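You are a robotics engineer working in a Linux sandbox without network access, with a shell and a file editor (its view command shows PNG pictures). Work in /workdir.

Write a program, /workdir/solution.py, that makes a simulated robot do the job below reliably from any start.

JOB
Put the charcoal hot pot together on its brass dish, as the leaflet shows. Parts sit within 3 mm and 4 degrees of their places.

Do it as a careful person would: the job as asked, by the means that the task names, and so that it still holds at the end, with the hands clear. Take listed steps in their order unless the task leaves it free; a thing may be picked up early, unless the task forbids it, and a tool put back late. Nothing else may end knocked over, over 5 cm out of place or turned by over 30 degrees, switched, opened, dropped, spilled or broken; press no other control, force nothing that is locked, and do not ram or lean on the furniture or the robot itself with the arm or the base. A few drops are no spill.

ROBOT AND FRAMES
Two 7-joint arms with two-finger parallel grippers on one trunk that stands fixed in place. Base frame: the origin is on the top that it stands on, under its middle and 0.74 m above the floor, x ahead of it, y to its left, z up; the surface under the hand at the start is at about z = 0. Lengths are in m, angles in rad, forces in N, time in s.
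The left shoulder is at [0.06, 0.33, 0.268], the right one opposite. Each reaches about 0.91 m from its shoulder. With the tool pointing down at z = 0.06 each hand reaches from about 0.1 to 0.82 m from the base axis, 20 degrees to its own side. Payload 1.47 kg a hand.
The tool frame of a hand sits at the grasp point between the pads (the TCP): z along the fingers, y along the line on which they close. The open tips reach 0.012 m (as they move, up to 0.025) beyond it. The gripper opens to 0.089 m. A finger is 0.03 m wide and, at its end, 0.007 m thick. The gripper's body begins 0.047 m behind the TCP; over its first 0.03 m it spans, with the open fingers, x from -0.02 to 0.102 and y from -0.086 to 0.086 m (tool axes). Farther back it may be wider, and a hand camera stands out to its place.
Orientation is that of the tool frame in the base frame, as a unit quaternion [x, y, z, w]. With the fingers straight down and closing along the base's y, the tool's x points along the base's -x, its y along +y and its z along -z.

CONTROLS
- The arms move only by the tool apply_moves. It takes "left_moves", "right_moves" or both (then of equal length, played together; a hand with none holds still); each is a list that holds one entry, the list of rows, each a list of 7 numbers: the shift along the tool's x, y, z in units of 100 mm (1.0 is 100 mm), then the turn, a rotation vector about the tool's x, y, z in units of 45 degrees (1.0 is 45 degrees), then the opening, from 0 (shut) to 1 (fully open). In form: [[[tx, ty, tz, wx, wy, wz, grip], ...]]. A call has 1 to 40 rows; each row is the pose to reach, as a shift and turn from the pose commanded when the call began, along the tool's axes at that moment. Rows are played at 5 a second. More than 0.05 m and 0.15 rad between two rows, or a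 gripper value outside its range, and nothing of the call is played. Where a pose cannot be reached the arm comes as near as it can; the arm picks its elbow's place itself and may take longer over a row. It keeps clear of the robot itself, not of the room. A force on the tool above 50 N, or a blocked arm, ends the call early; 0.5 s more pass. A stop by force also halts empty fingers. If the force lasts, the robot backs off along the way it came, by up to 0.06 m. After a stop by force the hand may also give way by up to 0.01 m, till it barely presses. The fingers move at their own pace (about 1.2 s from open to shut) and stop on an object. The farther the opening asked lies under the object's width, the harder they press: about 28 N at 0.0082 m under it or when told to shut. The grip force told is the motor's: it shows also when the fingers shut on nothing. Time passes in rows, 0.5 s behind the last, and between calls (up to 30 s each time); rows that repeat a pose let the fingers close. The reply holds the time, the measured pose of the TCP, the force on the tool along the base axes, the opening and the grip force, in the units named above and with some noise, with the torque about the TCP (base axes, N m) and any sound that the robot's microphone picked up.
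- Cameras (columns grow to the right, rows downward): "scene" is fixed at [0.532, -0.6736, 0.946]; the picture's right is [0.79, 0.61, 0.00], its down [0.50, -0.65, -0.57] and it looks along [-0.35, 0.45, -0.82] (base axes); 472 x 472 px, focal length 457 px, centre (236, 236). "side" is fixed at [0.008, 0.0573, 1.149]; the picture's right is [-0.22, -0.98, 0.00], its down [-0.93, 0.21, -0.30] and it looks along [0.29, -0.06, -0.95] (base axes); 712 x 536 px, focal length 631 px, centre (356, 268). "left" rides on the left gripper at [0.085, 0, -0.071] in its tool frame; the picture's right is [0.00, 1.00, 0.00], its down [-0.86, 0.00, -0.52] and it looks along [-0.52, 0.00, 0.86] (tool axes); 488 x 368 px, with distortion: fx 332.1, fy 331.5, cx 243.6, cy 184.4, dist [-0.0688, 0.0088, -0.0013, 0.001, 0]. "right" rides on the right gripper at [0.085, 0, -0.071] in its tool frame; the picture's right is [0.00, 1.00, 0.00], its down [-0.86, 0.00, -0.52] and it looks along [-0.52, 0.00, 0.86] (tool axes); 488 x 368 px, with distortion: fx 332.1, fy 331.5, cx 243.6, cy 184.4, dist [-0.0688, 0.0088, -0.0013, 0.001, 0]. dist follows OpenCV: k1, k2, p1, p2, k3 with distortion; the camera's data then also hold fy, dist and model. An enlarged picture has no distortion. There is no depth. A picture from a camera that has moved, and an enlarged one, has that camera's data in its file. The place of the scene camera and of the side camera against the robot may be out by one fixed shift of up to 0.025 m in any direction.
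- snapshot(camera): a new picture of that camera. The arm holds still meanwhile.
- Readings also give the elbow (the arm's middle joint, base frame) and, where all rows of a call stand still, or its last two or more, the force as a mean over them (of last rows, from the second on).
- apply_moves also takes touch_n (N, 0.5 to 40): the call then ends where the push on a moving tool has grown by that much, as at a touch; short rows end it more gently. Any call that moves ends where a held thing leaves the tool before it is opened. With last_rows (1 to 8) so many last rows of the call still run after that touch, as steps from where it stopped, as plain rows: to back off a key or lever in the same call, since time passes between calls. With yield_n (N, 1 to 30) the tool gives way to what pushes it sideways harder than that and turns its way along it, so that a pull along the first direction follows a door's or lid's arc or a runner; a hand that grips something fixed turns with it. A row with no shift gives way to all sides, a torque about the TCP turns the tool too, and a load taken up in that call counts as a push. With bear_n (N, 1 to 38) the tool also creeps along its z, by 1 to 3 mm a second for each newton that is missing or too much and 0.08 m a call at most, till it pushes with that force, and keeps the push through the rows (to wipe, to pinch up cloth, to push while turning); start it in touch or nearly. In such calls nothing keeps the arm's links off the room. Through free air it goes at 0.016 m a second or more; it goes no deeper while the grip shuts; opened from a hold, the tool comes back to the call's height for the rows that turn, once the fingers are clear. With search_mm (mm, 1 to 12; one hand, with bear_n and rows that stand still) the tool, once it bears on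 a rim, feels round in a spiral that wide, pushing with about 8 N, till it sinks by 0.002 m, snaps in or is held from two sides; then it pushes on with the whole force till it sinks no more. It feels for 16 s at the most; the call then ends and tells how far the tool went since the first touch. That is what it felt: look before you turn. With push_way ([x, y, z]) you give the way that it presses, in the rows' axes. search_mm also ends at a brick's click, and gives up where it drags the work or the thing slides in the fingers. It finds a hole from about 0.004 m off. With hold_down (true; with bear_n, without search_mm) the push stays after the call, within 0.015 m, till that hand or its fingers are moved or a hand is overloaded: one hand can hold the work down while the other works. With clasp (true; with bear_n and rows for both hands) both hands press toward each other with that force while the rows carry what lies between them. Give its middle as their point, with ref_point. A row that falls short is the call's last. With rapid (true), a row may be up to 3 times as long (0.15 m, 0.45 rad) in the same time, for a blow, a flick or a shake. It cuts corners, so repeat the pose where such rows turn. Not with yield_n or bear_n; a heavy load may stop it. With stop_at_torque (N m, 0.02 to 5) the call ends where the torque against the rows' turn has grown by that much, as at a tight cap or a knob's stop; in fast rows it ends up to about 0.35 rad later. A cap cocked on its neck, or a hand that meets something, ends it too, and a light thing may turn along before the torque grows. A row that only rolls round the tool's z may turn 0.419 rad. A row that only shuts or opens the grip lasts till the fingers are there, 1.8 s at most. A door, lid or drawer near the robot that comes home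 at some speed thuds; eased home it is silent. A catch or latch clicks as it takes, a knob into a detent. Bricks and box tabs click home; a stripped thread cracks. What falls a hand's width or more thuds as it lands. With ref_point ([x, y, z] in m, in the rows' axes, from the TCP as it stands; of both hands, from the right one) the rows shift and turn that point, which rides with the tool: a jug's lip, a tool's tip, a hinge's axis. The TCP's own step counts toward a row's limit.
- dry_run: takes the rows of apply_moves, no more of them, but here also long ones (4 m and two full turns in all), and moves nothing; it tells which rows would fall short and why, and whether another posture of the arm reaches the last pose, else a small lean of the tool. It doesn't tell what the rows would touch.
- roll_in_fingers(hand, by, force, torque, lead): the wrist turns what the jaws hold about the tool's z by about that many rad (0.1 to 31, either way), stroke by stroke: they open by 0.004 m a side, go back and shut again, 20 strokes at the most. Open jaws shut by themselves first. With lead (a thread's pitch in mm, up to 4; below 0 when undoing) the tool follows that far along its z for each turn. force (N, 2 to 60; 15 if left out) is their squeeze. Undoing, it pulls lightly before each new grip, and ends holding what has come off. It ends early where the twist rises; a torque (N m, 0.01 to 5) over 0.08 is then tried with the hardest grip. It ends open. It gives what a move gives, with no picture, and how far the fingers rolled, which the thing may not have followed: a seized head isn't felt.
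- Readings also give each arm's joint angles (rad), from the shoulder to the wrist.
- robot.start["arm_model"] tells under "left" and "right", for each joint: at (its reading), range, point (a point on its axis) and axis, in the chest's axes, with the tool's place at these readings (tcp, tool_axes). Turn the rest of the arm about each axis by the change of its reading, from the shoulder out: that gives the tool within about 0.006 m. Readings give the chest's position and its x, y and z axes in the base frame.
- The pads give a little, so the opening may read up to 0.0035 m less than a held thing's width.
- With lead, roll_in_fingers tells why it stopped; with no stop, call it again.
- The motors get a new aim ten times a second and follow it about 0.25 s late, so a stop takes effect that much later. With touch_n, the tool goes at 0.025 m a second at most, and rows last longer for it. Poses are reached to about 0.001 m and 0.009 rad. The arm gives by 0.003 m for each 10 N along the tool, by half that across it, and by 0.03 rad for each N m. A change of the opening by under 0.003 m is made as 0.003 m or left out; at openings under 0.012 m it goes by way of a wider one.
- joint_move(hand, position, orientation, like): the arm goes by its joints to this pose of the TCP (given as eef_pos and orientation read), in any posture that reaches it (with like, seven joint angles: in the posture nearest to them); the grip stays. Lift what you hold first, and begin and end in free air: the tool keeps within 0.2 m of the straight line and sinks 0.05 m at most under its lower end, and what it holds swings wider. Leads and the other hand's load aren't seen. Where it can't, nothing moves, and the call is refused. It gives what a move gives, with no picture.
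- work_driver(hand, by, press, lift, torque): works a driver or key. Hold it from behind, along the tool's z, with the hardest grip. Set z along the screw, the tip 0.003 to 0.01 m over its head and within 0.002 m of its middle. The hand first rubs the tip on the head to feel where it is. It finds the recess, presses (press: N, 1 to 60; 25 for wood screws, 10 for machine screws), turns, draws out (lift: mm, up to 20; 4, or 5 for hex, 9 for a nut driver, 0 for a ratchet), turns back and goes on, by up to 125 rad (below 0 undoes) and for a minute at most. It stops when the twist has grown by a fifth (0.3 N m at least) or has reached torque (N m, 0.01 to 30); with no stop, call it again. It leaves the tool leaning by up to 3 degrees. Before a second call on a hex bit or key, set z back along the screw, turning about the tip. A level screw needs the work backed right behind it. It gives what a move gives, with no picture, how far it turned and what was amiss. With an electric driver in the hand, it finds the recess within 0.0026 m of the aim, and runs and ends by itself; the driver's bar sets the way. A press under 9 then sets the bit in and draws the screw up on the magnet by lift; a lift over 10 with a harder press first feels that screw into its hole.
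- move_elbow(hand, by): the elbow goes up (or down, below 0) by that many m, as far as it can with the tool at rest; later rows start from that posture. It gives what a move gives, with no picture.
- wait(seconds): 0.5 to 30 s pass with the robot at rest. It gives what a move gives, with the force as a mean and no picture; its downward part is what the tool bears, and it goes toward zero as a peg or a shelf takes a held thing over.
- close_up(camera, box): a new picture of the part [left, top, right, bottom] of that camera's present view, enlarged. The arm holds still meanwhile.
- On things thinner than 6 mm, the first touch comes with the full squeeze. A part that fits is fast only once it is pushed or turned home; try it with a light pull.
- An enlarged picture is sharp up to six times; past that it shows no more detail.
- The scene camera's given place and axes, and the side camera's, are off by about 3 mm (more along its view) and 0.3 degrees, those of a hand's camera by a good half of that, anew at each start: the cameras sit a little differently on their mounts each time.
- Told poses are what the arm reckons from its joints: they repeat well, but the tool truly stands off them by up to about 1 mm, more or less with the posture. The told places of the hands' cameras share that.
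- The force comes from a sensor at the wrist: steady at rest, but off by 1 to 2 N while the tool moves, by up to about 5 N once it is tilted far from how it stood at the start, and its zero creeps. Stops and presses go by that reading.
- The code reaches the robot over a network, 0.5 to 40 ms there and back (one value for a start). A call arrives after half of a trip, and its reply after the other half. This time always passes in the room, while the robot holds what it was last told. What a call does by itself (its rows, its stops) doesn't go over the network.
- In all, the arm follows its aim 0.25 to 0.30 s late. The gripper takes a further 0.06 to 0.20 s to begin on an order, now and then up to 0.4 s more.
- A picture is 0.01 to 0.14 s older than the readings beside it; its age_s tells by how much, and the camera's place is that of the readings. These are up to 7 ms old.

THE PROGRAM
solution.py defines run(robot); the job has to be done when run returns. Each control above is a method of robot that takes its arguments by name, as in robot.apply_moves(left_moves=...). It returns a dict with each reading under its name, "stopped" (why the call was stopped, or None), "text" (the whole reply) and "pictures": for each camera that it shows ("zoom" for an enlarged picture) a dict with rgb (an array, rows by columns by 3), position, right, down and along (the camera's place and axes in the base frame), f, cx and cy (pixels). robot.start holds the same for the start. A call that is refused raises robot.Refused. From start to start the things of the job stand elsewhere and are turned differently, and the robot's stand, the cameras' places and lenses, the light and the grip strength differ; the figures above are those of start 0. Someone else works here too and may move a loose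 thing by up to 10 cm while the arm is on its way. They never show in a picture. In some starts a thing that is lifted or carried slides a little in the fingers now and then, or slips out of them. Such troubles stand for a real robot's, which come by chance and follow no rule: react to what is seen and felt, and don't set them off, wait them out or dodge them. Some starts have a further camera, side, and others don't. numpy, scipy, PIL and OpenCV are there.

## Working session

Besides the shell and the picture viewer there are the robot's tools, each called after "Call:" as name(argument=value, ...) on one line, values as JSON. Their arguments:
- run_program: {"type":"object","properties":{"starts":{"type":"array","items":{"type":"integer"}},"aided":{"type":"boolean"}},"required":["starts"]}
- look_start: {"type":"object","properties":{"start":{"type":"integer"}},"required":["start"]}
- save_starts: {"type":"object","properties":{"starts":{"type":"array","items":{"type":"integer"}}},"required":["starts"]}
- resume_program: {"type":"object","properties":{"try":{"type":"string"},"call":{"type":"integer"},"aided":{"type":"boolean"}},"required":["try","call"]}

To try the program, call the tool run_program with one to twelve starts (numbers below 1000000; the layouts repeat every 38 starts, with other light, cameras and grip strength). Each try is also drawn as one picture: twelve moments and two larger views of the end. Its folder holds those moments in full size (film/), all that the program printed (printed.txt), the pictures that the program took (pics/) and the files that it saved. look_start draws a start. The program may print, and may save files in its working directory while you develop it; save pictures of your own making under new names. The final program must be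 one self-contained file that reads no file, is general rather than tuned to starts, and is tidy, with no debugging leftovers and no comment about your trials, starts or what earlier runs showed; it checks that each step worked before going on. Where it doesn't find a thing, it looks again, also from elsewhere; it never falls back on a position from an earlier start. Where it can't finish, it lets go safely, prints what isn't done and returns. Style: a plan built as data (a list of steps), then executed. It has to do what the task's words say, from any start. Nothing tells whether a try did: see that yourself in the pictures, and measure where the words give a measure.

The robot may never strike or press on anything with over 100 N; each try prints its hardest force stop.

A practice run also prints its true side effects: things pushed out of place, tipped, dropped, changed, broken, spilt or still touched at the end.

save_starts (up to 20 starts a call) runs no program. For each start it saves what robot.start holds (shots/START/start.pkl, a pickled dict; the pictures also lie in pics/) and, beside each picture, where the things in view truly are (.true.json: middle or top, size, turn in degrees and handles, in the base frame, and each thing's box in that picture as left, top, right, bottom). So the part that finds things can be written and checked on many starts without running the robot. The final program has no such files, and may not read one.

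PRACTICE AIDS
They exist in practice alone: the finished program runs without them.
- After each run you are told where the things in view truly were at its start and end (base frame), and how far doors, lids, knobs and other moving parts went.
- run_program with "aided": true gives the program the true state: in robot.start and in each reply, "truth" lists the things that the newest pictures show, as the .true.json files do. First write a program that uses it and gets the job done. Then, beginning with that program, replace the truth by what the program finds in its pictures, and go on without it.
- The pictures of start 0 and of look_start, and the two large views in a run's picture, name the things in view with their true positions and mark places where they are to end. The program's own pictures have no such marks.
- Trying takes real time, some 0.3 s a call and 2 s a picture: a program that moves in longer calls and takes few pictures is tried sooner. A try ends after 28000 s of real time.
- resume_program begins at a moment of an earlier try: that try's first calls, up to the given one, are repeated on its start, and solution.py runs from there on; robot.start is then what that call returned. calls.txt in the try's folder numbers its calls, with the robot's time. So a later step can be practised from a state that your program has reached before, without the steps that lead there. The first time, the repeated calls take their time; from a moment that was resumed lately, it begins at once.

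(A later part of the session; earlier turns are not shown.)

```bash
cd /workdir/dev && cat s2_vision.py
```

```text
# ---------------------------------------------------------------- fitting shapes to pictures

def camera_pose(picture):
    pose = np.eye(4)
    pose[:3] = np.c_[picture["right"], picture["down"], picture["along"], picture["position"]]
    return frame(pose[:3, 3], turn_of(pose))


def ramp(value, zero, one):
    return np.clip((value - zero) / (one - zero), 0, 1)


def sample(image, pixels):
    return cv2.remap(image, pixels.astype(np.float32), None, cv2.INTER_LINEAR,
                     borderMode=cv2.BORDER_REPLICATE)


def colour_maps(rgb):
    """How well each pixel suits brass, copper, dark and steel, each from 0 to 1."""
    red, green, blue = cv2.split(cv2.GaussianBlur(rgb.astype(np.float32), (0, 0), 1) + 6)
    redness, yellowness = np.log(red / green), np.log(green / blue)
    brass = ramp(yellowness, 0.28, 0.5) * ramp(yellowness - redness, 0.05, 0.22)
    copper = ramp(redness, 0.3, 0.45) * ramp(yellowness - redness, 0.25, 0.1)
    dark = ramp(red, 150, 110) * ramp(redness + yellowness, 0.65, 0.4)
    steel = ramp(green, 45, 85) * ramp(redness + yellowness, 0.75, 0.45)
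    return cv2.merge([brass, copper, dark, steel])


class View:
    """An undistorted picture, with the poses of its camera and of the hand that bears it."""

    def __init__(self, picture, camera, tool, opening):
        self.rgb, self.focal = picture["rgb"], picture["f"]
        self.centre = np.array([picture["cx"], picture["cy"]]) - 0.5
        self.size = np.array(self.rgb.shape[1::-1])
        self.camera, self.tool = camera, tool
        self.fingers = fingers(tool, opening)
        self.colours = colour_maps(self.rgb)
        self.pyramid = [cv2.GaussianBlur(np.sqrt(self.rgb.astype(np.float32) + 5), (0, 0), 0.7)]
        for _ in range(3):
            self.pyramid.append(cv2.pyrDown(self.pyramid[-1]))

    @property
    def eye(self):
        return self.camera[:3, 3]

    def project(self, points):
        local = (points - self.eye) @ self.camera[:3, :3]
        return local[..., :2] / np.maximum(local[..., 2:], 0.01) * self.focal + self.centre

    def sees(self, points, blockers=()):
        pixels = self.project(points)
        seen = ((pixels > 3) & (pixels < self.size - 4)).all(1)
        for shape, pose in [*self.fingers, *blockers]:
            into = inverse(pose)
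            seen[seen] = ~shape.hides(apply(into, points[seen]), apply(into, self.eye))
        return seen

    def edges_of(self, body, blockers):
        """The body's edge samples that show in this view, in its own frame."""
        edges = body.shape.edges_from(apply(inverse(body.pose), self.eye))
        return edges[self.sees(apply(body.pose, edges[:, :3]), blockers)]

    def match(self, edges, spread):
        """Seek picture edges across the samples: gives normals, offsets (pixels) and weights."""
        level = int(np.clip(np.log2(spread / 2), 0, 3))
        pixels = self.project(edges[:, :3])
        along = unit(self.project(edges[:, :3] + 1e-5 * edges[:, 3:]) - pixels)
        normals = along[:, ::-1] * (1, -1)
        reach = int(2.5 * spread / 2 ** level + 2)
        steps = np.arange(-reach, reach + 0.1, 0.5)
        strip = pixels[:, None] / 2 ** level + steps[:, None] * normals[:, None]
        shades = sum(sample(self.pyramid[level], strip + k * along[:, None]) for k in (-1.5, 0, 1.5)) / 3
        slope = length(shades[:, 2:] - shades[:, :-2])
        before, here, after = slope[:, :-2], slope[:, 1:-1], slope[:, 2:]
        peak = (here > before) & (here >= after)
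        between = peak * 0.25 * (before - after) / np.minimum(before - 2 * here + after, -1e-6)
        offsets = (steps[2:-2] + between) * 2 ** level
        votes = peak * here ** 2 / (here ** 2 + 0.25 ** 2) * np.exp(-0.5 * (offsets / spread) ** 2)
        return normals, (votes * offsets).sum(1) / (votes.sum(1) + 1e-9), votes.max(1)

    def pull(self, edges, middle, width):
        """Normal equations for the shift and turn (about `middle`) that the edges ask for."""
        normals, offsets, weights = self.match(edges, width)
        points = edges[:, :3]
        flow = (self.project(points + 1e-5 * np.eye(3)[:, None]) - self.project(points)) / 1e-5
        by_shift = (flow * normals).sum(2).T
        jacobian = np.c_[by_shift, np.cross(points - middle, by_shift)]
        weighted = jacobian.T * weights / (weights + 0.3)
        return weighted @ jacobian, weighted @ offsets

    def scale(self, point):
        """Pixels to the metre at that point."""
        return self.focal / length(point - self.eye)

    def colour_match(self, body, blockers):
        """How well the picture suits the body's colour at each skin sample that shows."""
        skin, colours = body.shape.skin_from(apply(inverse(body.pose), self.eye))
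        points = apply(body.pose, skin)
        seen = self.sees(points, blockers)
        column, row = np.round(self.project(points[seen])).astype(int).T
        return self.colours[row, column, colours[seen]]


# How far a fit may take a pose from its guess: x, y, z, tilt about x and y, yaw.
FREE = np.array([0.02, 0.02, 0.01, 0.3, 0.3, 0.3])
LEVEL = np.array([0.02, 0.02, 0.3 * MM, 0.001, 0.001, 0.05])
SNUG = np.array([0.8 * MM, 0.8 * MM, 0.1 * MM, 0.001, 0.001, 0.001])
CONVINCING, CERTAIN = 0.45, 0.6  # the qualities at which a fit is believed, and a search ended


def fit(body, views, blockers=(), spread=4 * MM, slack=FREE, rounds=14):
    """Move the body until its edges lie on those of the pictures, from `spread` away at most."""
    start, gone = body.pose, np.zeros(6)
    for turn in range(rounds):
        if turn % 5 == 0:
            shown = [(view, view.edges_of(body, blockers)) for view in views]
        middle = middle_of(body)
        firmness, pull = np.diag(slack ** -2.0), -gone / slack ** 2
        for view, edges in shown:
            if len(edges) >= 12:
                widest = max(spread * view.scale(middle), 1.0)
                width = widest * (0.8 / widest) ** min(1, turn / (rounds - 3))
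                matrix, vector = view.pull(moved_edges(body.pose, edges), middle, width)
                firmness += matrix / (2.5 * width) ** 2
                pull += vector / (2.5 * width) ** 2
        step = np.linalg.solve(firmness, pull)
        gone += step
        body = nudged(body, step)
    drift = 0.0 if body.shape.fold else yaw_of(inverse(start) @ body.pose)
    return Body(body.shape, body.pose @ spun(-drift))


def doubt(body, view, blockers, slack):
    """The covariance of a pose that was fitted to this view alone."""
    firmness = np.diag(slack ** -2.0)
    edges = view.edges_of(body, blockers)
    if len(edges) >= 12:
        matrix, _ = view.pull(moved_edges(body.pose, edges), middle_of(body), 1.0)
        firmness += matrix / (len(edges) + 50) / (0.1 * MM * view.scale(middle_of(body))) ** 2
    return inverse(firmness)


def quality(body, views, blockers=()):
    """How well edges and colours bear out that the body is there, from 0 to 1."""
    edge_votes, colour_votes = [np.zeros(15)], [np.zeros(1)]
    for view in views:
        edges = view.edges_of(body, blockers)
        if len(edges):
            width = max(0.7, 0.3 * MM * view.scale(middle_of(body)))
            edge_votes.append(view.match(moved_edges(body.pose, edges), width)[2])
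            colour_votes.append(view.colour_match(body, blockers))
    return np.concatenate(edge_votes).mean() * ramp(np.concatenate(colour_votes).mean(), -0.1, 0.35)


def showing(body, views, blockers):
    """The views that show a fair share of the body."""
    return [view for view in views if view.sees(cloud_of(body)[::10], blockers).mean() > 0.3]


def ranked(rated):
    return sorted(rated, key=lambda entry: -entry[0])


def best_of(bodies, views, blockers):
    """The quality and the body that suits the views best."""
    return ranked((quality(body, views, blockers), body) for body in bodies)[0]


def best_turn(body, views, blockers=(), slack=FREE):
    """The body, turned about its axis so that its window, handles, knobs or fins match."""
    shape, pose = body
    if not shape.fold:
        return body
    turns = np.arange(0, 2 * np.pi / shape.fold, 4 * DEG)
    lines = shape.lines_from(10 * UP)
    telling = lines[np.abs(np.cross(unit(lines[:, :3] * (1, 1, 0)), lines[:, 3:])[:, 2]) < 0.999999]
    edges = np.vstack([moved_edges(spun(turn), telling[::len(telling) // 150 + 1]) for turn in turns])
    scores = np.zeros(len(edges))
    for view in views:
        seen = view.sees(apply(pose, edges[:, :3]), [body, *blockers])
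        if seen.any():
            width = max(1.0, 1.2 * MM * view.scale(middle_of(body)))
            scores[seen] += view.match(moved_edges(pose, edges[seen]), width)[2] - 0.2
    scores = scores.reshape(len(turns), -1).sum(1)
    peaks = np.flatnonzero((scores >= np.roll(scores, 1)) & (scores >= np.roll(scores, -1)))
    rivals = [fit(Body(shape, pose @ spun(turns[k])), views, blockers, 2 * MM, slack, rounds=7)
              for k in sorted(peaks, key=lambda k: -scores[k])[:3]]
    return best_of(rivals, views, blockers)[1]


def best_fit(body, views, blockers=(), slack=FREE):
    """Fit from several guesses about the given one; gives the quality and body of the best."""
    strides = np.diag([5 * MM, 5 * MM, 5 * MM, 0.15, 0.15, 0.045])[:6 if body.shape.fold else 5]
    strides = [stride for stride in strides if (stride < slack).all()]
    for _ in range(2):
        fits = [fit(body, views, blockers, 1.2 * MM, slack, rounds=10)]
        fits += [fit(nudged(body, step), views, blockers, 3 * MM, slack)
                 for step in [np.zeros(6), *strides, *np.negative(strides)]]
        best = best_of(fits, views, blockers)[1]
        score, body = best_of([best, fit(best, views, blockers, MM, slack, rounds=10)], views, blockers)
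        if score >= CERTAIN:
            break
    return score, body


def window_bearing(stand, views):
    """The side on which the window, 45 degrees wide, breaks the fire stand's smooth wall."""
    outward = np.array([heading(angle) for angle in around(720)])
    wall = STAND.radius * outward + np.arange(8, 40)[:, None, None] * MM * UP
    jambs, clutter, shown = np.zeros((3, 720))
    for view in views:
        points = wall + fit(stand, [view], (), 1.5 * MM, LEVEL).pose[:3, 3]
        facing = ramp((unit(view.eye - points[0]) * outward).sum(1), 0.1, 0.4)
        shades = sample(view.pyramid[0], view.project(points))
        jambs += facing * length(np.roll(shades, 1, 1) - np.roll(shades, -1, 1)).mean(0)
        clutter += facing * length(shades[3:] - shades[:-3]).mean(0)
        shown += facing
    jambs, clutter = jambs / (shown + 0.3), clutter / (shown + 0.3)
    score = (np.roll(jambs, 45) + np.roll(jambs, -45)) * sum(np.roll(clutter, k) for k in range(-45, 46)) ** 2
    return around(720)[score.argmax()]


def find_leaflet(views, places):
    """The leaflet, facing the robot from about one of the places; gives its quality and body."""
    face, rated = LEAFLET.edges_from(np.array([-1, 0, 0.3]))[::4], []
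    for pose in map(frame, places):
        edges = moved_edges(pose, face)
        shown = [(view, edges[view.sees(edges[:, :3])]) for view in views]
        weights = [view.match(seen, 7)[2] for view, seen in shown if len(seen)]
        rated.append((np.concatenate([np.zeros(15), *weights]).mean(), Body(LEAFLET, pose)))
    fits = [fit(body, views, (), 10 * MM, LEVEL) for _, body in ranked(rated)[:8]]
    return best_fit(best_of(fits, views, ())[1], views, (), LEVEL)


@lru_cache(maxsize=None)
def template(shape, tilt, direction, turn):
    """A shape's edges and colours as seen from above when it rests in that attitude."""
    pose = frame(turn=tilt * heading(direction)) @ spun(turn) @ frame(-shape.middle)
    pose[2, 3] -= apply(pose, shape.cloud)[:, 2].min()
    eye = apply(inverse(pose), 0.45 * UP)
    edges = moved_edges(pose, shape.edges_from(eye))
    edges = edges[np.abs(edges[:, 5]) < 0.8]
    skin, colours = shape.skin_from(eye)
    return pose, edges[::len(edges) // 160 + 1], apply(pose, skin), colours


def attitudes(shape, tilts):
    for tilt in tilts:
        directions = around(max(1, round(16 * np.sin(tilt * DEG))))
        turns = around(3) / 6 if shape is BRIQUETTE else [0.0]
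        yield from itertools.product([tilt * DEG], directions, turns)


class Sweep:
    """Edges and colours of several views, laid over each other on level planes above the table."""
    CELL, LAYER, MARGIN = 3 * MM, 8 * MM, 40

    def __init__(self, views, low, high):
        self.views = views
        self.origin = np.array(low) - self.MARGIN * self.CELL
        self.cells = ((np.array(high) - low) / self.CELL).astype(int)
        self.size = self.cells + 2 * self.MARGIN
        self.plans = [self.from_above(view) for view in views]
        self.layers = {}

    def from_above(self, view):
        """The view laid on the table: edge direction (2), colours (4) and where it shows (1)."""
        x, y = np.meshgrid(*[(np.arange(3 * count) - 1) * self.CELL / 3 for count in self.size])
        pixels = view.project(np.stack([x + self.origin[0], y + self.origin[1], 0 * x], -1))
        free = np.zeros(view.size[::-1], np.float32)
        free[4:-4, 4:-4] = 1
        for finger in view.fingers:
            for solid in finger.shape.solids:
                outline = view.project(apply(finger.pose, solid.edges[:, :3])).astype(np.int32)
                cv2.fillConvexPoly(free, cv2.convexHull(outline), 0)
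        free = sample(cv2.erode(free, np.ones((11, 11))), pixels)
        shades = sample(view.pyramid[0], pixels)
        dx, dy = (cv2.Sobel(shades, -1, *order, scale=1 / 8) for order in ((1, 0), (0, 1)))
        xx, yy, xy = (dx * dx).sum(2), (dy * dy).sum(2), (dx * dy).sum(2)
        direction = np.dstack([xx - yy, 2 * xy]) / (xx + yy + 0.25 ** 2)[..., None]
        plan = np.dstack([cv2.GaussianBlur(direction, (0, 0), 1.2), sample(view.colours, pixels),
                          np.ones_like(free)]) * free[..., None]
        return cv2.resize(plan, tuple(self.size), interpolation=cv2.INTER_AREA)

    def erase(self, body):
        """Take a body that has been found out of the views."""
        points = cloud_of(body)
        for view, plan in zip(self.views, self.plans):
            stretch = view.eye[2] / np.maximum(view.eye[2] - points[:, 2:], 0.02)
            shadow = view.eye + (points - view.eye) * stretch
            cells = np.round((shadow[:, :2] - self.origin) / self.CELL).astype(np.int32)
            mask = cv2.fillConvexPoly(np.zeros(plan.shape[:2], np.uint8), cv2.convexHull(cells), 1)
            plan[mask > 0] = 0
        self.layers = {}

    def layer(self, index):
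        if index not in self.layers:
            total = np.zeros((*self.size[::-1], 7), np.float32)
            for view, plan in zip(self.views, self.plans):
                share = index * self.LAYER / view.eye[2]
                warp = np.c_[np.eye(2) * (1 - share), share * (view.eye[:2] - self.origin) / self.CELL]
                total += cv2.warpAffine(plan, warp, tuple(self.size))
            self.layers[index] = np.moveaxis(total[..., :6] / (total[..., 6:] + 0.15), 2, 0).copy()
        return self.layers[index]

    def under(self, point):
        """What the views show at this offset from every place of the searched area."""
        column, row = np.round(point[:2] / self.CELL).astype(int) + self.MARGIN
        layer = self.layer(round(point[2] / self.LAYER))
        return layer[:, row:row + self.cells[1], column:column + self.cells[0]]

    def guesses(self, shape, attitude, floor):
        """The likeliest places of the shape in one attitude, as pairs of score and body."""
        pose, edges, skin, colours = template(shape, *attitude)
        edge_score, colour_score = np.zeros((2, *self.cells[::-1]), np.float32)
        for edge in edges:
            maps, angle = self.under(edge[:3] + floor * UP), 2 * bearing(edge[3:])
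            edge_score -= cv2.addWeighted(maps[0], np.cos(angle), maps[1], np.sin(angle), 0)
        for point, colour in zip(skin, colours):
            colour_score += self.under(point + floor * UP)[2 + colour]
        score = edge_score / len(edges) * ramp(colour_score / len(skin), 0.05, 0.6)
        main = np.bincount(colours).argmax()
        if COLOURS[main] in "bc":
            about = ring(min(shape.bound + 0.012, 0.115), floor)[::4, :3]
            score *= 1 - 0.9 * sum(self.under(point)[2 + main] for point in about) / len(about)
        for _ in range(3):
            _, best, _, cell = cv2.minMaxLoc(score)
            place = self.origin + (np.array(cell) + self.MARGIN) * self.CELL
            yield best, Body(shape, frame((*place, floor)) @ pose)
            cv2.circle(score, cell, 5, -1, -1)

    def find(self, shape, others, tilts, floors=(5 * MM,)):
        """Search for a shape clear of the other bodies; gives qualities and bodies, best first."""
        guesses = [guess for attitude in attitudes(shape, tilts) for floor in floors
                   for guess in self.guesses(shape, attitude, floor)]
        found, places = [], np.zeros((0, 3))
        for _, body in ranked(guesses):
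            if (length(places - middle_of(body)) < 0.035).sum() > len(tilts) or overlaps(body, others):
                continue
            places = np.vstack([places, middle_of(body)])
            views = showing(body, self.views, others)
            body = best_turn(fit(body, views, others, 4 * MM, rounds=10), views, others)
            if not overlaps(body, others):
                found = ranked(found + [(quality(body, views, others), body)])
            if len(places) >= 4 * len(tilts) or found and found[0][0] > CERTAIN:
                break
        return found


def overlaps(body, others):
    """Whether a body would stick in the table or in another body."""
    points = cloud_of(body)[::3]
    if points[:, 2].min() < -8 * MM:
        return True
    return any((shape.distance(apply(inverse(pose), points)) < 0).mean() > 0.1 for shape, pose in others
               if length(middle_of(body) - apply(pose, shape.middle)) < body.shape.bound + shape.bound)
```

```bash
cd /workdir/dev && cat s3_arm.py
```

```text
# ---------------------------------------------------------------- one arm

class Arm:
    """Moves one hand and takes pictures with its camera."""
    UPPER_ARM, FOREARM, CRANK, HAND = 0.298, 0.351, 0.076, 0.247

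    def __init__(self, robot, name):
        self.robot, self.name = robot, name
        self.side = 1 if name == "left" else -1
        start = robot.start
        self.shoulder = np.add(start["arm_model"][name]["point"][0], start["chest position"])
        self.column = Body(COLUMN, frame(self.shoulder))
        self.asked_opening = FULL_OPENING
        self.read(start)
        self.easy_joints = self.joints[:6] + [0.0]
        self.lens = start["pictures"][name]
        self.mount = inverse(self.pose) @ camera_pose(self.lens)
        self.camera_error = np.zeros(3)
        self.held = None  # a body in the tool's frame

    def read(self, reply):
        turn = Rotation.from_quat(reply[self.name + "_orientation"]).as_rotvec()
        self.pose = frame(reply[self.name + "_eef_pos"], turn)
        self.opening = reply[self.name + "_opening"]
        self.elbow = np.array(reply[self.name + "_elbow"])
        self.joints = list(reply[self.name + "_joint angles"])
        return reply

    def load(self):
        return Body(self.held.shape, self.pose @ self.held.pose)

    def note_load(self, body):
        self.held = Body(body.shape, inverse(self.pose) @ body.pose)

    def placing(self, pose):
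        """The tool pose that brings the held part to a pose."""
        return pose @ inverse(self.held.pose)

    def polar(self, pose):
        """Radius, bearing and height about the shoulder; the wrist's turn; the tool's lean."""
        out = pose[:3, 3] - self.shoulder
        lean = swing(-UP, pose[:3, 2])
        yaw = bearing((frame(turn=-lean) @ pose)[:3, 0])
        return np.r_[length(out[:2]), bearing(out), pose[2, 3], wrap(yaw - bearing(out)), lean[:2]]

    def from_polar(self, values):
        radius, angle, z, turn, *lean = values
        position = np.r_[self.shoulder[:2], z] + radius * heading(angle)
        return frame(position, lean + [0]) @ spun(angle + turn) @ FLIP

    def posture(self, pose):
        """With the elbow up: the back of the hand, the wrist, and the way the forearm points."""
        axis = pose[:3, 2]
        heel = pose[:3, 3] - self.HAND * axis
        forearm = (heel - self.shoulder) * (1, 1, 0)
        for _ in range(2):
            wrist = heel - self.CRANK * unit(forearm - (forearm @ axis) * axis)
            span = wrist - self.shoulder
            bend = (self.FOREARM ** 2 + span @ span - self.UPPER_ARM ** 2) / (2 * self.FOREARM * length(span))
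            slope = np.arcsin(unit(span)[2]) - np.arccos(min(bend, 1)) - 0.22
            forearm = np.cos(slope) * heading(bearing(span)) + np.sin(slope) * UP
        return heel, wrist, forearm

    def strain(self, pose):
        """How awkward a tool pose is for the arm: about 0 at ease, infinite out of reach."""
        heel, wrist, forearm = self.posture(pose)
        crank, span = unit(heel - wrist), length(wrist - self.shoulder)
        ahead = (wrist - self.shoulder) @ heading(bearing(heel - self.shoulder))
        bend = np.arctan2(forearm @ crank, forearm @ pose[:3, 2])
        turn = np.arccos(np.clip(crank @ pose[:3, 0], -1, 1))
        if not (0.115 < span < 0.635 and ahead > 0.06 and bend > 0.3 and turn < 2.75 and heel[2] < 0.63):
            return np.inf
        return (0.05 * turn + 2 * max(0, turn - 2.2) + 2 * max(0, 0.7 - bend)
                + 20 * max(0, 0.14 - ahead) + 20 * max(0, span - 0.59))

    def limbs(self, pose=None, opening=None):
        """Fingers, palm, wrist and forearm as bodies: where they are, or would be at a pose."""
        pose = self.pose if pose is None else pose
        heel, wrist, forearm = self.posture(pose)
        return [*fingers(pose, opening or self.opening), Body(PALM, pose),
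                Body(LINK, frame(heel, swing(UP, unit(wrist - heel)))),
                Body(LINK, frame(wrist - 0.08 * forearm, swing(UP, -forearm)))]

    def cloud(self, pose, opening=None):
        """Points all over the limbs and the held part at a tool pose."""
        clouds = [apply(limb.pose, limb.shape.cloud[::3]) for limb in self.limbs(pose, opening)]
        return np.vstack(clouds + ([apply(pose, cloud_of(self.held))] if self.held else []))

    def way(self, start, end, step=0.04):
        """Poses along a straight line, bent round the arm's foot, that spare the wrist's stop."""
        first, last = self.polar(start), self.polar(end)
        values = np.linspace(first, last, 50)
        out = np.linspace(start[:2, 3], end[:2, 3], 50) - self.shoulder[:2]
        values[:, 0] = np.maximum(length(out), min(first[0], last[0], 0.26))
        values[:, 1] = bearing(out.T)
        radius, angle, z, turn, *lean = np.diff(values, axis=0).T
        strides = np.maximum(length(np.c_[radius, angle * values[1:, 0], z]),
                             0.3 * (np.abs(angle + turn) + np.hypot(*lean)))
        gone = np.r_[0, np.cumsum(strides + 1e-9)]
        marks = np.linspace(0, gone[-1], int(gone[-1] / step) + 2)[1:]
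        return [self.from_polar([np.interp(mark, gone, column) for column in values.T]) for mark in marks]

    def route(self, goals, step):
        """The way through several poses."""
        return [pose for start, end in zip([self.pose] + goals, goals) for pose in self.way(start, end, step)]

    def viewpoints(self, target, azimuth, slant, distance, aside=0.0):
        """Poses from which the camera looks down at a target about like that, the easiest first."""
        options = []
        for turn, change, ahead, further in itertools.product(
                (0, -0.35, 0.35), np.arange(-0.6, 0.7, 0.15), (-0.12, 0, 0.12), (0, -0.04, 0.04, 0.09)):
            pose = pointing_down(target, azimuth + turn, 0.42 + ahead - slant - change)
            sight = apply(pitched(-0.42 - ahead), (distance + further) * UP) + (0, aside, 0)
            pose = pose @ frame(-sight - self.mount[:3, 3])
            cost = self.strain(pose) + abs(turn) + abs(change) + 0.5 * abs(ahead) + 5 * abs(further)
            options += [(-cost, pose)] if cost < np.inf else []
        return [pose for _, pose in ranked(options)]

    def rows(self, poses):
        rows, turn = [], np.zeros(3)
        for pose in poses:
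            step = inverse(self.pose) @ pose
            short = turn_of(step)
            turn = min(short, short - 2 * np.pi * unit(short), key=lambda t: length(t - turn))
            rows.append(np.r_[step[:3, 3] / 0.1, turn / (np.pi / 4),
                              self.asked_opening / FULL_OPENING].tolist())
        return {self.name + "_moves": [rows]}

    def is_at(self, pose):
        return is_near(self.pose, pose, 7 * MM, 4 * DEG)

    def is_twisted(self):
        """Whether the wrist has folded over to the wrong side."""
        return self.joints[5] < 0.1 or abs(self.joints[4]) > 2

    def can_follow(self, goals):
        """Ask the robot whether the hand can pass through these poses from where it is."""
        try:
            return "fall short" not in self.robot.dry_run(**self.rows(self.route(goals, 0.15)[:40]))["text"]
        except self.robot.Refused:
            return False

    def play(self, poses, **guard):
        """Pass through the poses; tells why the arm was stopped on the way, if it was."""
        for first in range(0, len(poses), 20):
            stretch = poses[first:first + 20]
            try:
                reply = self.read(self.robot.apply_moves(**self.rows(stretch), **guard))
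            except self.robot.Refused as refusal:
                raise OutOfReach(f"the {self.name} hand cannot move so: {refusal}") from refusal
            if reply["stopped"]:
                return reply["stopped"]
            if not self.is_at(stretch[-1]):
                raise OutOfReach(f"the {self.name} hand fell short")
        return None

    def go(self, *goals, step=0.04):
        """Move through free air and come to rest."""
        stopped = self.play(self.route(list(goals), step) + [goals[-1]])
        if stopped:
            raise Trouble(f"the {self.name} hand was {stopped}")

    def feel(self, goal, force, step):
        """Move slowly toward a pose, until the hand is there or meets something."""
        self.play(self.way(self.pose, goal, step), touch_n=force)

    def grip(self, opening):
        if opening != self.asked_opening or opening == 0:
            self.asked_opening = float(np.clip(opening, 0, FULL_OPENING))
            self.play([self.pose] * 3)

    def unwind(self, pose):
        """Go to a pose by the joints, in a posture like the one the arm began in."""
        orientation = Rotation.from_matrix(pose[:3, :3]).as_quat().tolist()
        with suppress(self.robot.Refused):
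            self.read(self.robot.joint_move(hand=self.name, position=pose[:3, 3].tolist(),
                                            orientation=orientation, like=self.easy_joints))

    def raise_elbow(self):
        """Bring the elbow back over the arm if turning the wrist has swung it aside."""
        out = self.posture(self.pose)[1] - self.shoulder
        if abs((self.elbow - self.shoulder) @ unit(np.cross(UP, out))) > 0.08:
            with suppress(self.robot.Refused):
                self.read(self.robot.move_elbow(hand=self.name, by=0.3))

    def look(self, points=None):
        """A picture of the whole field of view, or one enlarged around the points."""
        size = np.array(self.lens["rgb"].shape[1::-1])
        low, high = np.zeros(2), size
        if points is not None:
            local = apply(inverse(self.pose @ self.mount), points)
            pixels = (local[:, :2] / np.maximum(local[:, 2:], 0.02) * self.lens["f"]
                      + (self.lens["cx"], self.lens["cy"]))
            low, high = np.clip(pixels.min(0) - 16, 0, size), np.clip(pixels.max(0) + 16, 0, size)
            half = size / 2 * max(((high - low) / size).max(), 0.2)
            centre = np.clip((low + high) / 2, half, size - half)
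            low, high = centre - half, centre + half
        box = [int(round(value)) for value in (*low, *high)]
        picture = self.robot.close_up(camera=self.name, box=box)["pictures"]["zoom"]
        told = camera_pose(picture)
        tool = told @ inverse(self.mount)
        return View(picture, told @ frame(self.camera_error), tool, self.opening)
```

```bash
cd /workdir/dev && sed -n 1,380p s4_job.py
```

```text
# ---------------------------------------------------------------- how the parts are handled

class Grip:
    """Where the pads pinch a part (mm, in its frame), with the tips `depth` beyond that point.

    The tool comes from above and closes along x, unless it is rolled about y (degrees);
    `spin` turns the whole grip about the part's axis.
    """

    def __init__(self, point, depth, width, opening, roll=0, spin=0):
        self.place = spun(spin * DEG) @ frame(np.array(point) * MM, (0, roll * DEG, 0)) @ spun(np.pi / 2)
        self.depth, self.width, self.opening = depth * MM, width * MM, opening * MM

    def options(self, fold):
        """Tool poses in the part's frame, each with how far it is from the plain one."""
        centred = length(self.place[:2, 3]) == 0
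        for spin, side, pitch, shallow in itertools.product(
                around(fold or 18), around(1 if centred else 2), np.arange(-90, 91, 15) * DEG, (0, 5 * MM)):
            back = frame((self.depth - shallow - tip_reach(self.width)) * UP)
            grasp = spun(spin) @ self.place @ pointing_down(0 * UP, side, pitch) @ back
            yield grasp, abs(pitch) + 80 * shallow


# seat: the height of the part's foot over the table; halts: the heights over the seat at which it
# is lined up with its base, and last the one at which it is let go (all in mm); grips: the one to
# fit it with, then those for when it has toppled.
Part = namedtuple("Part", "base seat halts grips")
PARTS = {
    PAN: Part(DISH, 5, (22, -0.3),
              [Grip((0, 0, 20), 7, 71, 89), Grip((0, 0, 6), 7, 71, 89, roll=180),
               Grip((26, 0, 13), 9, 26, 48, roll=90)]),
    STAND: Part(DISH, 5, (40, 18, -0.3),
                [Grip((47.3, 0, 56), 8, 6, 26), Grip((47.3, 0, 8), 8, 6, 26, roll=180),
                 Grip((40, 0, 31), 9, 62, 84, roll=90)]),
    GRATE: Part(STAND, 45, (32, -0.3),
                [Grip((0, 0, 20), 9, 12, 36), Grip((35, 0, 3), 10, 6, 26, roll=90)]),
    BRIQUETTE: Part(STAND, 51, (34, -0.3),
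                    [Grip((0, 0, 30), 10, 41, 64), Grip((0, 0, 26), 8, 47, 68, spin=30),
                     Grip((1, 0, 20), 9, 40, 62, roll=90)]),
    POT: Part(STAND, 57, (48, 20, -0.3),
              [Grip((0, 0, 107), 12, 61, 86), Grip((43, 0, 2), 7, 6, 26, roll=180)]),
    DIVIDER: Part(POT, 71, (118, 42, -0.3),
                  [Grip((0, 62, 35), 10, 3, 24), Grip((0, 62, 20), 10, 3, 24, roll=180)]),
    LID: Part(POT, 119, (70, 16, 1.8),
              [Grip((58, 0, 35), 7, 17.5, 32), Grip((78, 0, 5), 9, 10, 32, roll=101, spin=90),
               *(Grip((59, 0, 16.5), 9, 59, 76, roll=198, spin=spin) for spin in (30, 90, 150))]),
    PIPE: Part(POT, 165, (22, 1.5),
               [Grip((0, 0, 37), 10, 52, 78), Grip((0, 0, 14), 8, 56, 80, roll=180),
                Grip((14, 0, 26), 9, 52, 74, roll=90)]),
    CAP: Part(PIPE, 210, (17, 1.5),
              [Grip((0, 0, 25), 8, 17.5, 40), Grip((0, 0, 6), 8, 54, 76, roll=180)])}
SEATS = {DISH: 0.0, **{shape: part.seat * MM for shape, part in PARTS.items()}}
EASIEST_FIRST = (POT, LID, STAND, GRATE, CAP, BRIQUETTE, PIPE, PAN, DIVIDER)
UPRIGHT, TOPPLED = (0,), (22, 45, 68, 90, 115, 150, 180)  # tilts in degrees
UNSEEN = np.diag(np.array([1.5 * MM, 1.5 * MM, 0.7 * MM, 0.002, 0.002, 0.03]) ** 2)
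LAST_KNOWN = np.diag(np.array([MM, MM, MM, 0.03, 0.03, 0.03]) ** 2)
BOARDS = 0.012  # the height of the boards that the parts lie on, and a little more
HEADROOM = 0.135  # an empty hand above this height clears any part, wherever it may lie
SIDE_ROOM = 0.75  # the arms keep within this much to the right of the dish: a wall stands beyond
ELBOW_ROOM = 0.028  # the gap kept to the other arm, and by a watching hand to everything
APPROACH = 0.05  # how far a hand goes straight along its fingers to a part, and back from it
LEAN = 66 * DEG  # the most that a hand leans while it takes or puts a part
TRIES = 8


@lru_cache(maxsize=None)
def assembly(shapes):
    """The parts that have been put together, as one shape."""
    solids = [Moved(solid, frame(SEATS[shape] * UP)) for shape in shapes for solid in shape.solids]
    return Shape("hot pot", solids, fold=2 if POT in shapes else 0)


def drawn_back(tool):
    return tool @ frame(-APPROACH * UP)


def resting_poses(shape, grasp, spot):
    """Poses on a spot in which a part that is held like that stands as upright as the hand allows."""
    lean = swing(grasp[:3, 2], -UP)
    for tilt in {max(0.0, length(lean) - share * LEAN) for share in (0.1, 0.5, 0.75, 0.99)}:
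        pose = frame(turn=tilt * unit(lean)) @ frame(-shape.middle)
        pose = lifted(pose, -apply(pose, shape.cloud)[:, 2].min())
        yield from (frame(spot, turn * UP) @ pose for turn in around(12))


class Job:
    """What the robot knows of the table, and the actions that PLAN is made of."""

    def __init__(self, robot):
        self.arms = [Arm(robot, "left"), Arm(robot, "right")]
        self.site = np.eye(4)  # the pose of the dish, turned as the leaflet's parts are
        self.window = 0.0  # the site's yaw, going by the fire stand's window
        self.built = []
        self.offsets = dict.fromkeys(SEATS, 0 * UP)  # how far the fitted parts are off the dish's axis
        self.loose = {}
        self.fixtures = {MAST: Body(MAST, np.eye(4))}
        self.taken = None  # where the held part came from, and the opening it was held with
        self.wall = np.inf  # how far ahead the table ends
        self.search_turns = itertools.cycle([1.2, -1.2, 1.9, -0.6])
        self.tried = []  # grasps of the present part, so that another is chosen after a failure

    def seated(self, shape):
        return Body(shape, frame(self.offsets[shape] + SEATS[shape] * UP) @ self.site)

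    def stack(self):
        return [self.seated(shape) for shape in self.built]

    def bodies(self, but=None):
        known = [*self.stack(), *self.loose.values(), *self.fixtures.values()]
        return [body for body in known if body.shape is not but]

    def off_axis(self, points):
        return length(points[..., :2] - self.site[:2, 3])

    def off_walls(self, points):
        return min(self.wall - points[:, 0].max(), points[:, 1].min() - self.site[1, 3] + SIDE_ROOM)

    def arm_for(self, point):
        """The arm on whose side of the site a point lies, unless it lies at the other's foot."""
        aside, nearer = point[1] - self.site[1, 3], self.arms[int(point[1] < 0)]
        if abs(aside) < 0.05 or length((point - nearer.shoulder)[:2]) < 0.28:
            return nearer
        return self.arms[int(aside < 0)]

    def other(self, arm):
        return self.arms[int(arm is self.arms[0])]

    # ------------------------------------------------------------ getting about

    def in_the_open(self, arm, pose):
        """A pose, shifted out from under the pot's rim so that the hand can rise from it."""
        point = apply(pose, middle_of(arm.held) if arm.held else 0 * UP)
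        if POT in self.built and 0.04 < self.off_axis(point) < 0.25 and point[2] < SEATS[LID]:
            column = np.vstack(arm.cloud(pose) + np.arange(0.01, 0.13, 0.005)[:, None, None] * UP)
            for shift in np.arange(0, 0.09, 0.01)[:, None] * heading(bearing(point - self.site[:3, 3])):
                if clearance(column + shift, [self.seated(POT), self.seated(LID)]) > 4 * MM:
                    return frame(shift) @ pose
        return pose

    def course(self, arm, goal):
        """Poses that take a hand, and what it holds, just over everything in its way to a goal."""
        start, end = self.in_the_open(arm, arm.pose), self.in_the_open(arm, goal)
        poses = np.array([start] + arm.way(start, end, 0.025 if arm.held else 0.035))
        clouds, heights = np.array([arm.cloud(pose) for pose in poses]), poses[:, 2, 3]
        tops = np.maximum(skyline(clouds, self.bodies(), 0.03), BOARDS) + 0.022
        rises = (np.maximum(tops, 0 if arm.held else HEADROOM) - clouds[..., 2]).max(1)
        needed = heights + (rises if arm.held else np.maximum(rises, 0))
        needed = (needed - 2.5 * length(poses[:, None, :2, 3] - poses[:, :2, 3])).max(1)
        needed = np.minimum(np.maximum.accumulate(needed), np.maximum.accumulate(needed[::-1])[::-1])
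        poses = [lifted(pose, rise) for pose, rise in zip(poses, needed - heights)]
        return [start, poses[0], *poses, poses[-1], end, goal]

    def make_way(self, arm, poses):
        """Get the other hand away from the poses that this one is going to."""
        other, swept = self.other(arm), np.vstack([arm.cloud(pose) for pose in poses])
        if clearance(swept, other.limbs()) < ELBOW_ROOM:
            self.park(other)
            if clearance(swept, other.limbs()) < ELBOW_ROOM / 3:
                raise OutOfReach(f"the {other.name} hand is in the way")

    def can_travel(self, arm, goal, *onward):
        return arm.can_follow([*self.course(arm, goal)[1::3], goal, *onward])

    def travel(self, arm, goal):
        poses = self.course(arm, goal)
        self.make_way(arm, poses)
        arm.go(*poses, step=0.03 if arm.held else 0.04)
        if not arm.held:
            arm.raise_elbow()

    def overhead(self, arm, aside, pitch):
        """A pose high over the table, so far to the arm's side of the site."""
        return pointing_down((0.42, self.site[1, 3] + arm.side * aside, 0.34), 0, pitch)

    def park(self, arm):
        """Take a hand that holds nothing out to its own side, open and with its wrist at ease."""
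        if arm.held:
            return
        pose = self.overhead(arm, 0.44, 0.3)
        with suppress(OutOfReach):
            if not arm.is_at(pose):
                arm.go(*self.course(arm, pose))
        if arm.is_twisted() or not arm.is_at(pose):
            with suppress(OutOfReach):
                arm.go(lifted(arm.pose, pose[2, 3] - arm.pose[2, 3]))
            arm.unwind(pose)
        arm.raise_elbow()
        arm.grip(FULL_OPENING)

    def overlooks(self, arm, pose, point):
        """Whether the camera would see a point from a tool pose, or have the hot pot in between."""
        ray = np.linspace(point, apply(pose, arm.mount[:3, 3]), 150)
        return self.off_axis(point) < LID.radius or clearance(ray, self.stack()) > 3 * MM

    def has_room(self, arm, pose):
        points, other = arm.cloud(pose, FULL_OPENING), self.other(arm)
        return (points[:, 2].min() > HEADROOM and self.off_walls(points) > ELBOW_ROOM
                and clearance(points, [*self.bodies(), *other.limbs(), other.column]) > ELBOW_ROOM)

    def aim(self, arm, target, *sight):
        """Take a hand's camera to a viewpoint that has room for it and a free line of sight."""
        poses = arm.viewpoints(target, *sight)
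        for parked in ([arm] if arm.is_twisted() else [], self.arms if poses else []):
            for hand in parked:
                self.park(hand)
            free = (pose for pose in poses if self.has_room(arm, pose) and self.overlooks(arm, pose, target))
            for pose in itertools.islice(free, 0, 40, 4):
                if not is_near(arm.pose, pose, 0.02, 8 * DEG):
                    if not self.can_travel(arm, pose):
                        continue
                    self.travel(arm, pose)
                arm.grip(FULL_OPENING)
                return
        raise OutOfReach(f"the {arm.name} hand has no place to look from")

    def stand_by(self, arm):
        """Take a hand to its own side, from where it watches the top of the hot pot."""
        top = max(SEATS[shape] + shape.height for shape in self.built)
        self.aim(arm, apply(self.site, 0.8 * top * UP), arm.side * 75 * DEG, 58 * DEG, 0.4)

    # ------------------------------------------------------------ finding things

    def scan(self, pitch=0.3, near=0.04, far=0.62, wide=0.62):
        """Sweep both cameras over the table on either side of the site."""
        views = []
        for arm in self.arms:
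            self.park(self.other(arm))
            for aside in (0.1, 0.27, 0.44):
                with suppress(OutOfReach):
                    self.travel(arm, self.overhead(arm, aside, pitch))
                views.append(arm.look())
        return Sweep(views, (near, self.site[1, 3] - wide), (far, self.site[1, 3] + wide))

    def pictures(self, arm, sights, points):
        """Pictures from those of the viewpoints that the hand can get to."""
        if self.built:
            self.stand_by(self.other(arm))
        views = []
        for sight in sights:
            with suppress(OutOfReach):
                self.aim(arm, *sight)
                views.append(arm.look(points))
        return views

    def look_at(self, arm, point, distance, points=None, turn=0.0):
        """Two pictures of a place, taken side by side."""
        out = point - arm.shoulder
        slant = np.interp(length(out[:2]), (0.15, 0.45), (0.6, 0.2)) + 0.2 * abs(turn)
        sights = [(point, bearing(out) + turn, slant, distance, aside * distance) for aside in (-0.25, 0.25)]
        return self.pictures(arm, sights, points)

    def look_round(self, arm, body):
        """Pictures of a body from three sides."""
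        middle = middle_of(body)
        sights = [(middle, bearing(middle - arm.shoulder) + arm.side * turn, 0.6, 0.3) for turn in (-1.9, 0, 1.9)]
        return self.pictures(arm, sights, cloud_of(body))

    def inspect(self, guesses, others):
        """Look closely at a place; gives the one of the guesses that is borne out, if any."""
        middle = middle_of(guesses[0])
        views = self.look_at(self.arm_for(middle), middle, 0.25 + 0.7 * guesses[0].shape.height,
                             middle + 1.2 * (cloud_of(guesses[0]) - middle))
        fits = ranked(best_fit(guess, views, others) for guess in guesses)
        fits.append(best_fit(turned_over(fits[0][1]), views, others))
        _, body = ranked((score + 0.03 * body.pose[2, 2], body) for score, body in fits)[0]
        score, body = best_of([body, best_turn(body, views, others)], views, others)
        return body if score >= CONVINCING and showing(body, views, others) else None

    def confirm(self, found, others):
        """Inspect the likeliest places of a search until one is borne out."""
        guesses = [body for _, body in ranked((score - 0.15 * (tilt_of(body.pose) > 0.5), body)
                                              for score, body in found if score > 0.25)]
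        for _ in range(3):
            here = [length(middle_of(body) - middle_of(guesses[0])) < 0.03 for body in guesses]
            body = self.inspect(list(itertools.compress(guesses, here))[:4], others) if guesses else None
            if body:
                return body
            guesses = [body for body, near in zip(guesses, here) if not near]
        return None

    def sweeps(self, point):
        """Ever wider searches: twice about a point, over the table's middle, its back and its front."""
        if point is not None:
            arm, point = self.arm_for(point), point * (1, 1, 0.5)
            for turn in (0, next(self.search_turns)):
                views = self.look_at(arm, point, 0.38, turn=arm.side * turn)
                yield Sweep(views, point[:2] - 0.18, point[:2] + 0.18)
        yield self.scan()
        yield self.scan(0.85, 0.4, 0.8, 0.75)
        yield self.scan(0.0, -0.1, 0.45, 0.75)

    def locate(self, shape):
        """The pose of a loose part: where it was last seen, or else wherever it has got to."""
        last, others = self.loose.get(shape), self.bodies(but=shape)
        body = last and self.inspect([last], others)
        for count, sweep in enumerate(() if body else self.sweeps(last and middle_of(last))):
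            on_table = count != 1  # the second search also looks on top of things
            for other in others if on_table else ():
                sweep.erase(other)
            floors = (5 * MM,) if on_table else np.arange(5 * MM, SEATS[shape] + 0.04, 0.02)
            body = self.confirm(sweep.find(shape, others, UPRIGHT, floors)
                                + sweep.find(shape, others, TOPPLED, floors), others)
            if body:
                break
        if not body:
            raise Trouble(f"the {shape.name} is nowhere to be seen")
        if shape is BRIQUETTE and body.pose[2, 2] < 0:
            body = turned_over(body)
        self.loose[shape] = body
        return body

    def find_site(self):
        """Search for the dish, with whatever stands on it."""
        whole = assembly(tuple(self.built) or (DISH,))
        others = [*self.loose.values(), *self.fixtures.values()]
        for sweep in self.sweeps(apply(self.site, whole.middle) if self.built else None):
            body = self.confirm(sweep.find(whole, [], UPRIGHT, (0.0,)), others)
            if body:
                turn = wrap(yaw_of(body.pose) - yaw_of(self.site), np.pi) if whole.fold else 0.0
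                self.site = frame(body.pose[:3, 3] * (1, 1, 0), (yaw_of(self.site) + turn) * UP)
                self.window += turn
                self.built = self.built or [DISH]
                if STAND in self.built and not whole.fold:
                    self.find_window()
                return
        raise Trouble("the brass dish is nowhere to be seen")

    def find_window(self):
        """Turn the site as the fire stand is turned: the leaflet lines the other parts up with it."""
        stand = self.seated(STAND)
        views = self.look_round(self.arm_for(middle_of(stand)), stand) + self.side_views()
        self.window = window_bearing(stand, views) + np.pi / 2
        self.site = frame(self.site[:3, 3], self.window * UP)

    def calibrate(self):
        """Find how far each camera sits off its told place: all its views must show one dish."""
        for arm in self.arms:
            views = self.look_round(arm, self.seated(DISH))
            matrix, places = 0.1 * np.eye(3, 5), np.zeros(3)
            for view in views:
                score, dish = best_fit(self.seated(DISH), [view])
                if score >= CONVINCING:
                    matrix = np.vstack([matrix, np.c_[-view.camera[:3, :3], np.eye(3, 2)]])
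                    places = np.r_[places, middle_of(dish) - DISH.middle]
            solution = np.linalg.lstsq(matrix, places, rcond=None)[0]
            if len(places) < 9 or np.abs(matrix @ solution - places).max() > 3 * MM:
                self.find_site()
                raise Trouble("the views of the dish do not agree")
            arm.camera_error += solution[:3]
            self.site[:2, 3] = solution[3:]

    def survey(self):
        """Note roughly where the leaflet stands and where each loose part lies."""
        sweep = self.scan(0.3)
        behind_dish = self.site[:3, 3] + np.mgrid[0.08:0.34:0.02, -0.2:0.21:0.02, 0:1].reshape(3, -1).T
        score, leaflet = find_leaflet(sweep.views, behind_dish)
        if score >= CONVINCING:
            self.fixtures[LEAFLET], self.wall = leaflet, cloud_of(leaflet)[:, 0].max() + 0.01
        for body in self.bodies():
            sweep.erase(body)
        for shape in EASIEST_FIRST:
            found = [] if shape in self.loose else sweep.find(shape, self.bodies(), UPRIGHT)
            if found and found[0][0] > 0.5:
                self.loose[shape] = found[0][1]
                sweep.erase(self.loose[shape])
        for shape in [shape for shape in EASIEST_FIRST if shape not in self.loose]:
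            others = self.bodies()
            found = sweep.find(shape, others, UPRIGHT) + sweep.find(shape, others, TOPPLED)
            self.loose[shape] = self.confirm(found, others) or self.locate(shape)

    def sight(self, view, body=None):
        """The site as a view shows it, going by a wide part other than the body; None if it is not there."""
        for shape in (LID, POT, DISH):
            if shape in self.built and not (body and SEATS[body.shape] <= SEATS[shape]):
                blockers = self.bodies(but=shape) + ([body] if body else [])
                score, seen = best_fit(self.seated(shape), [view], blockers, LEVEL)
                if score >= CONVINCING:
                    yaw = yaw_of(seen.pose) if shape.fold else self.window
                    return frame(seen.pose[:3, 3] * (1, 1, 0) - self.offsets[shape], yaw * UP)
        return None
```

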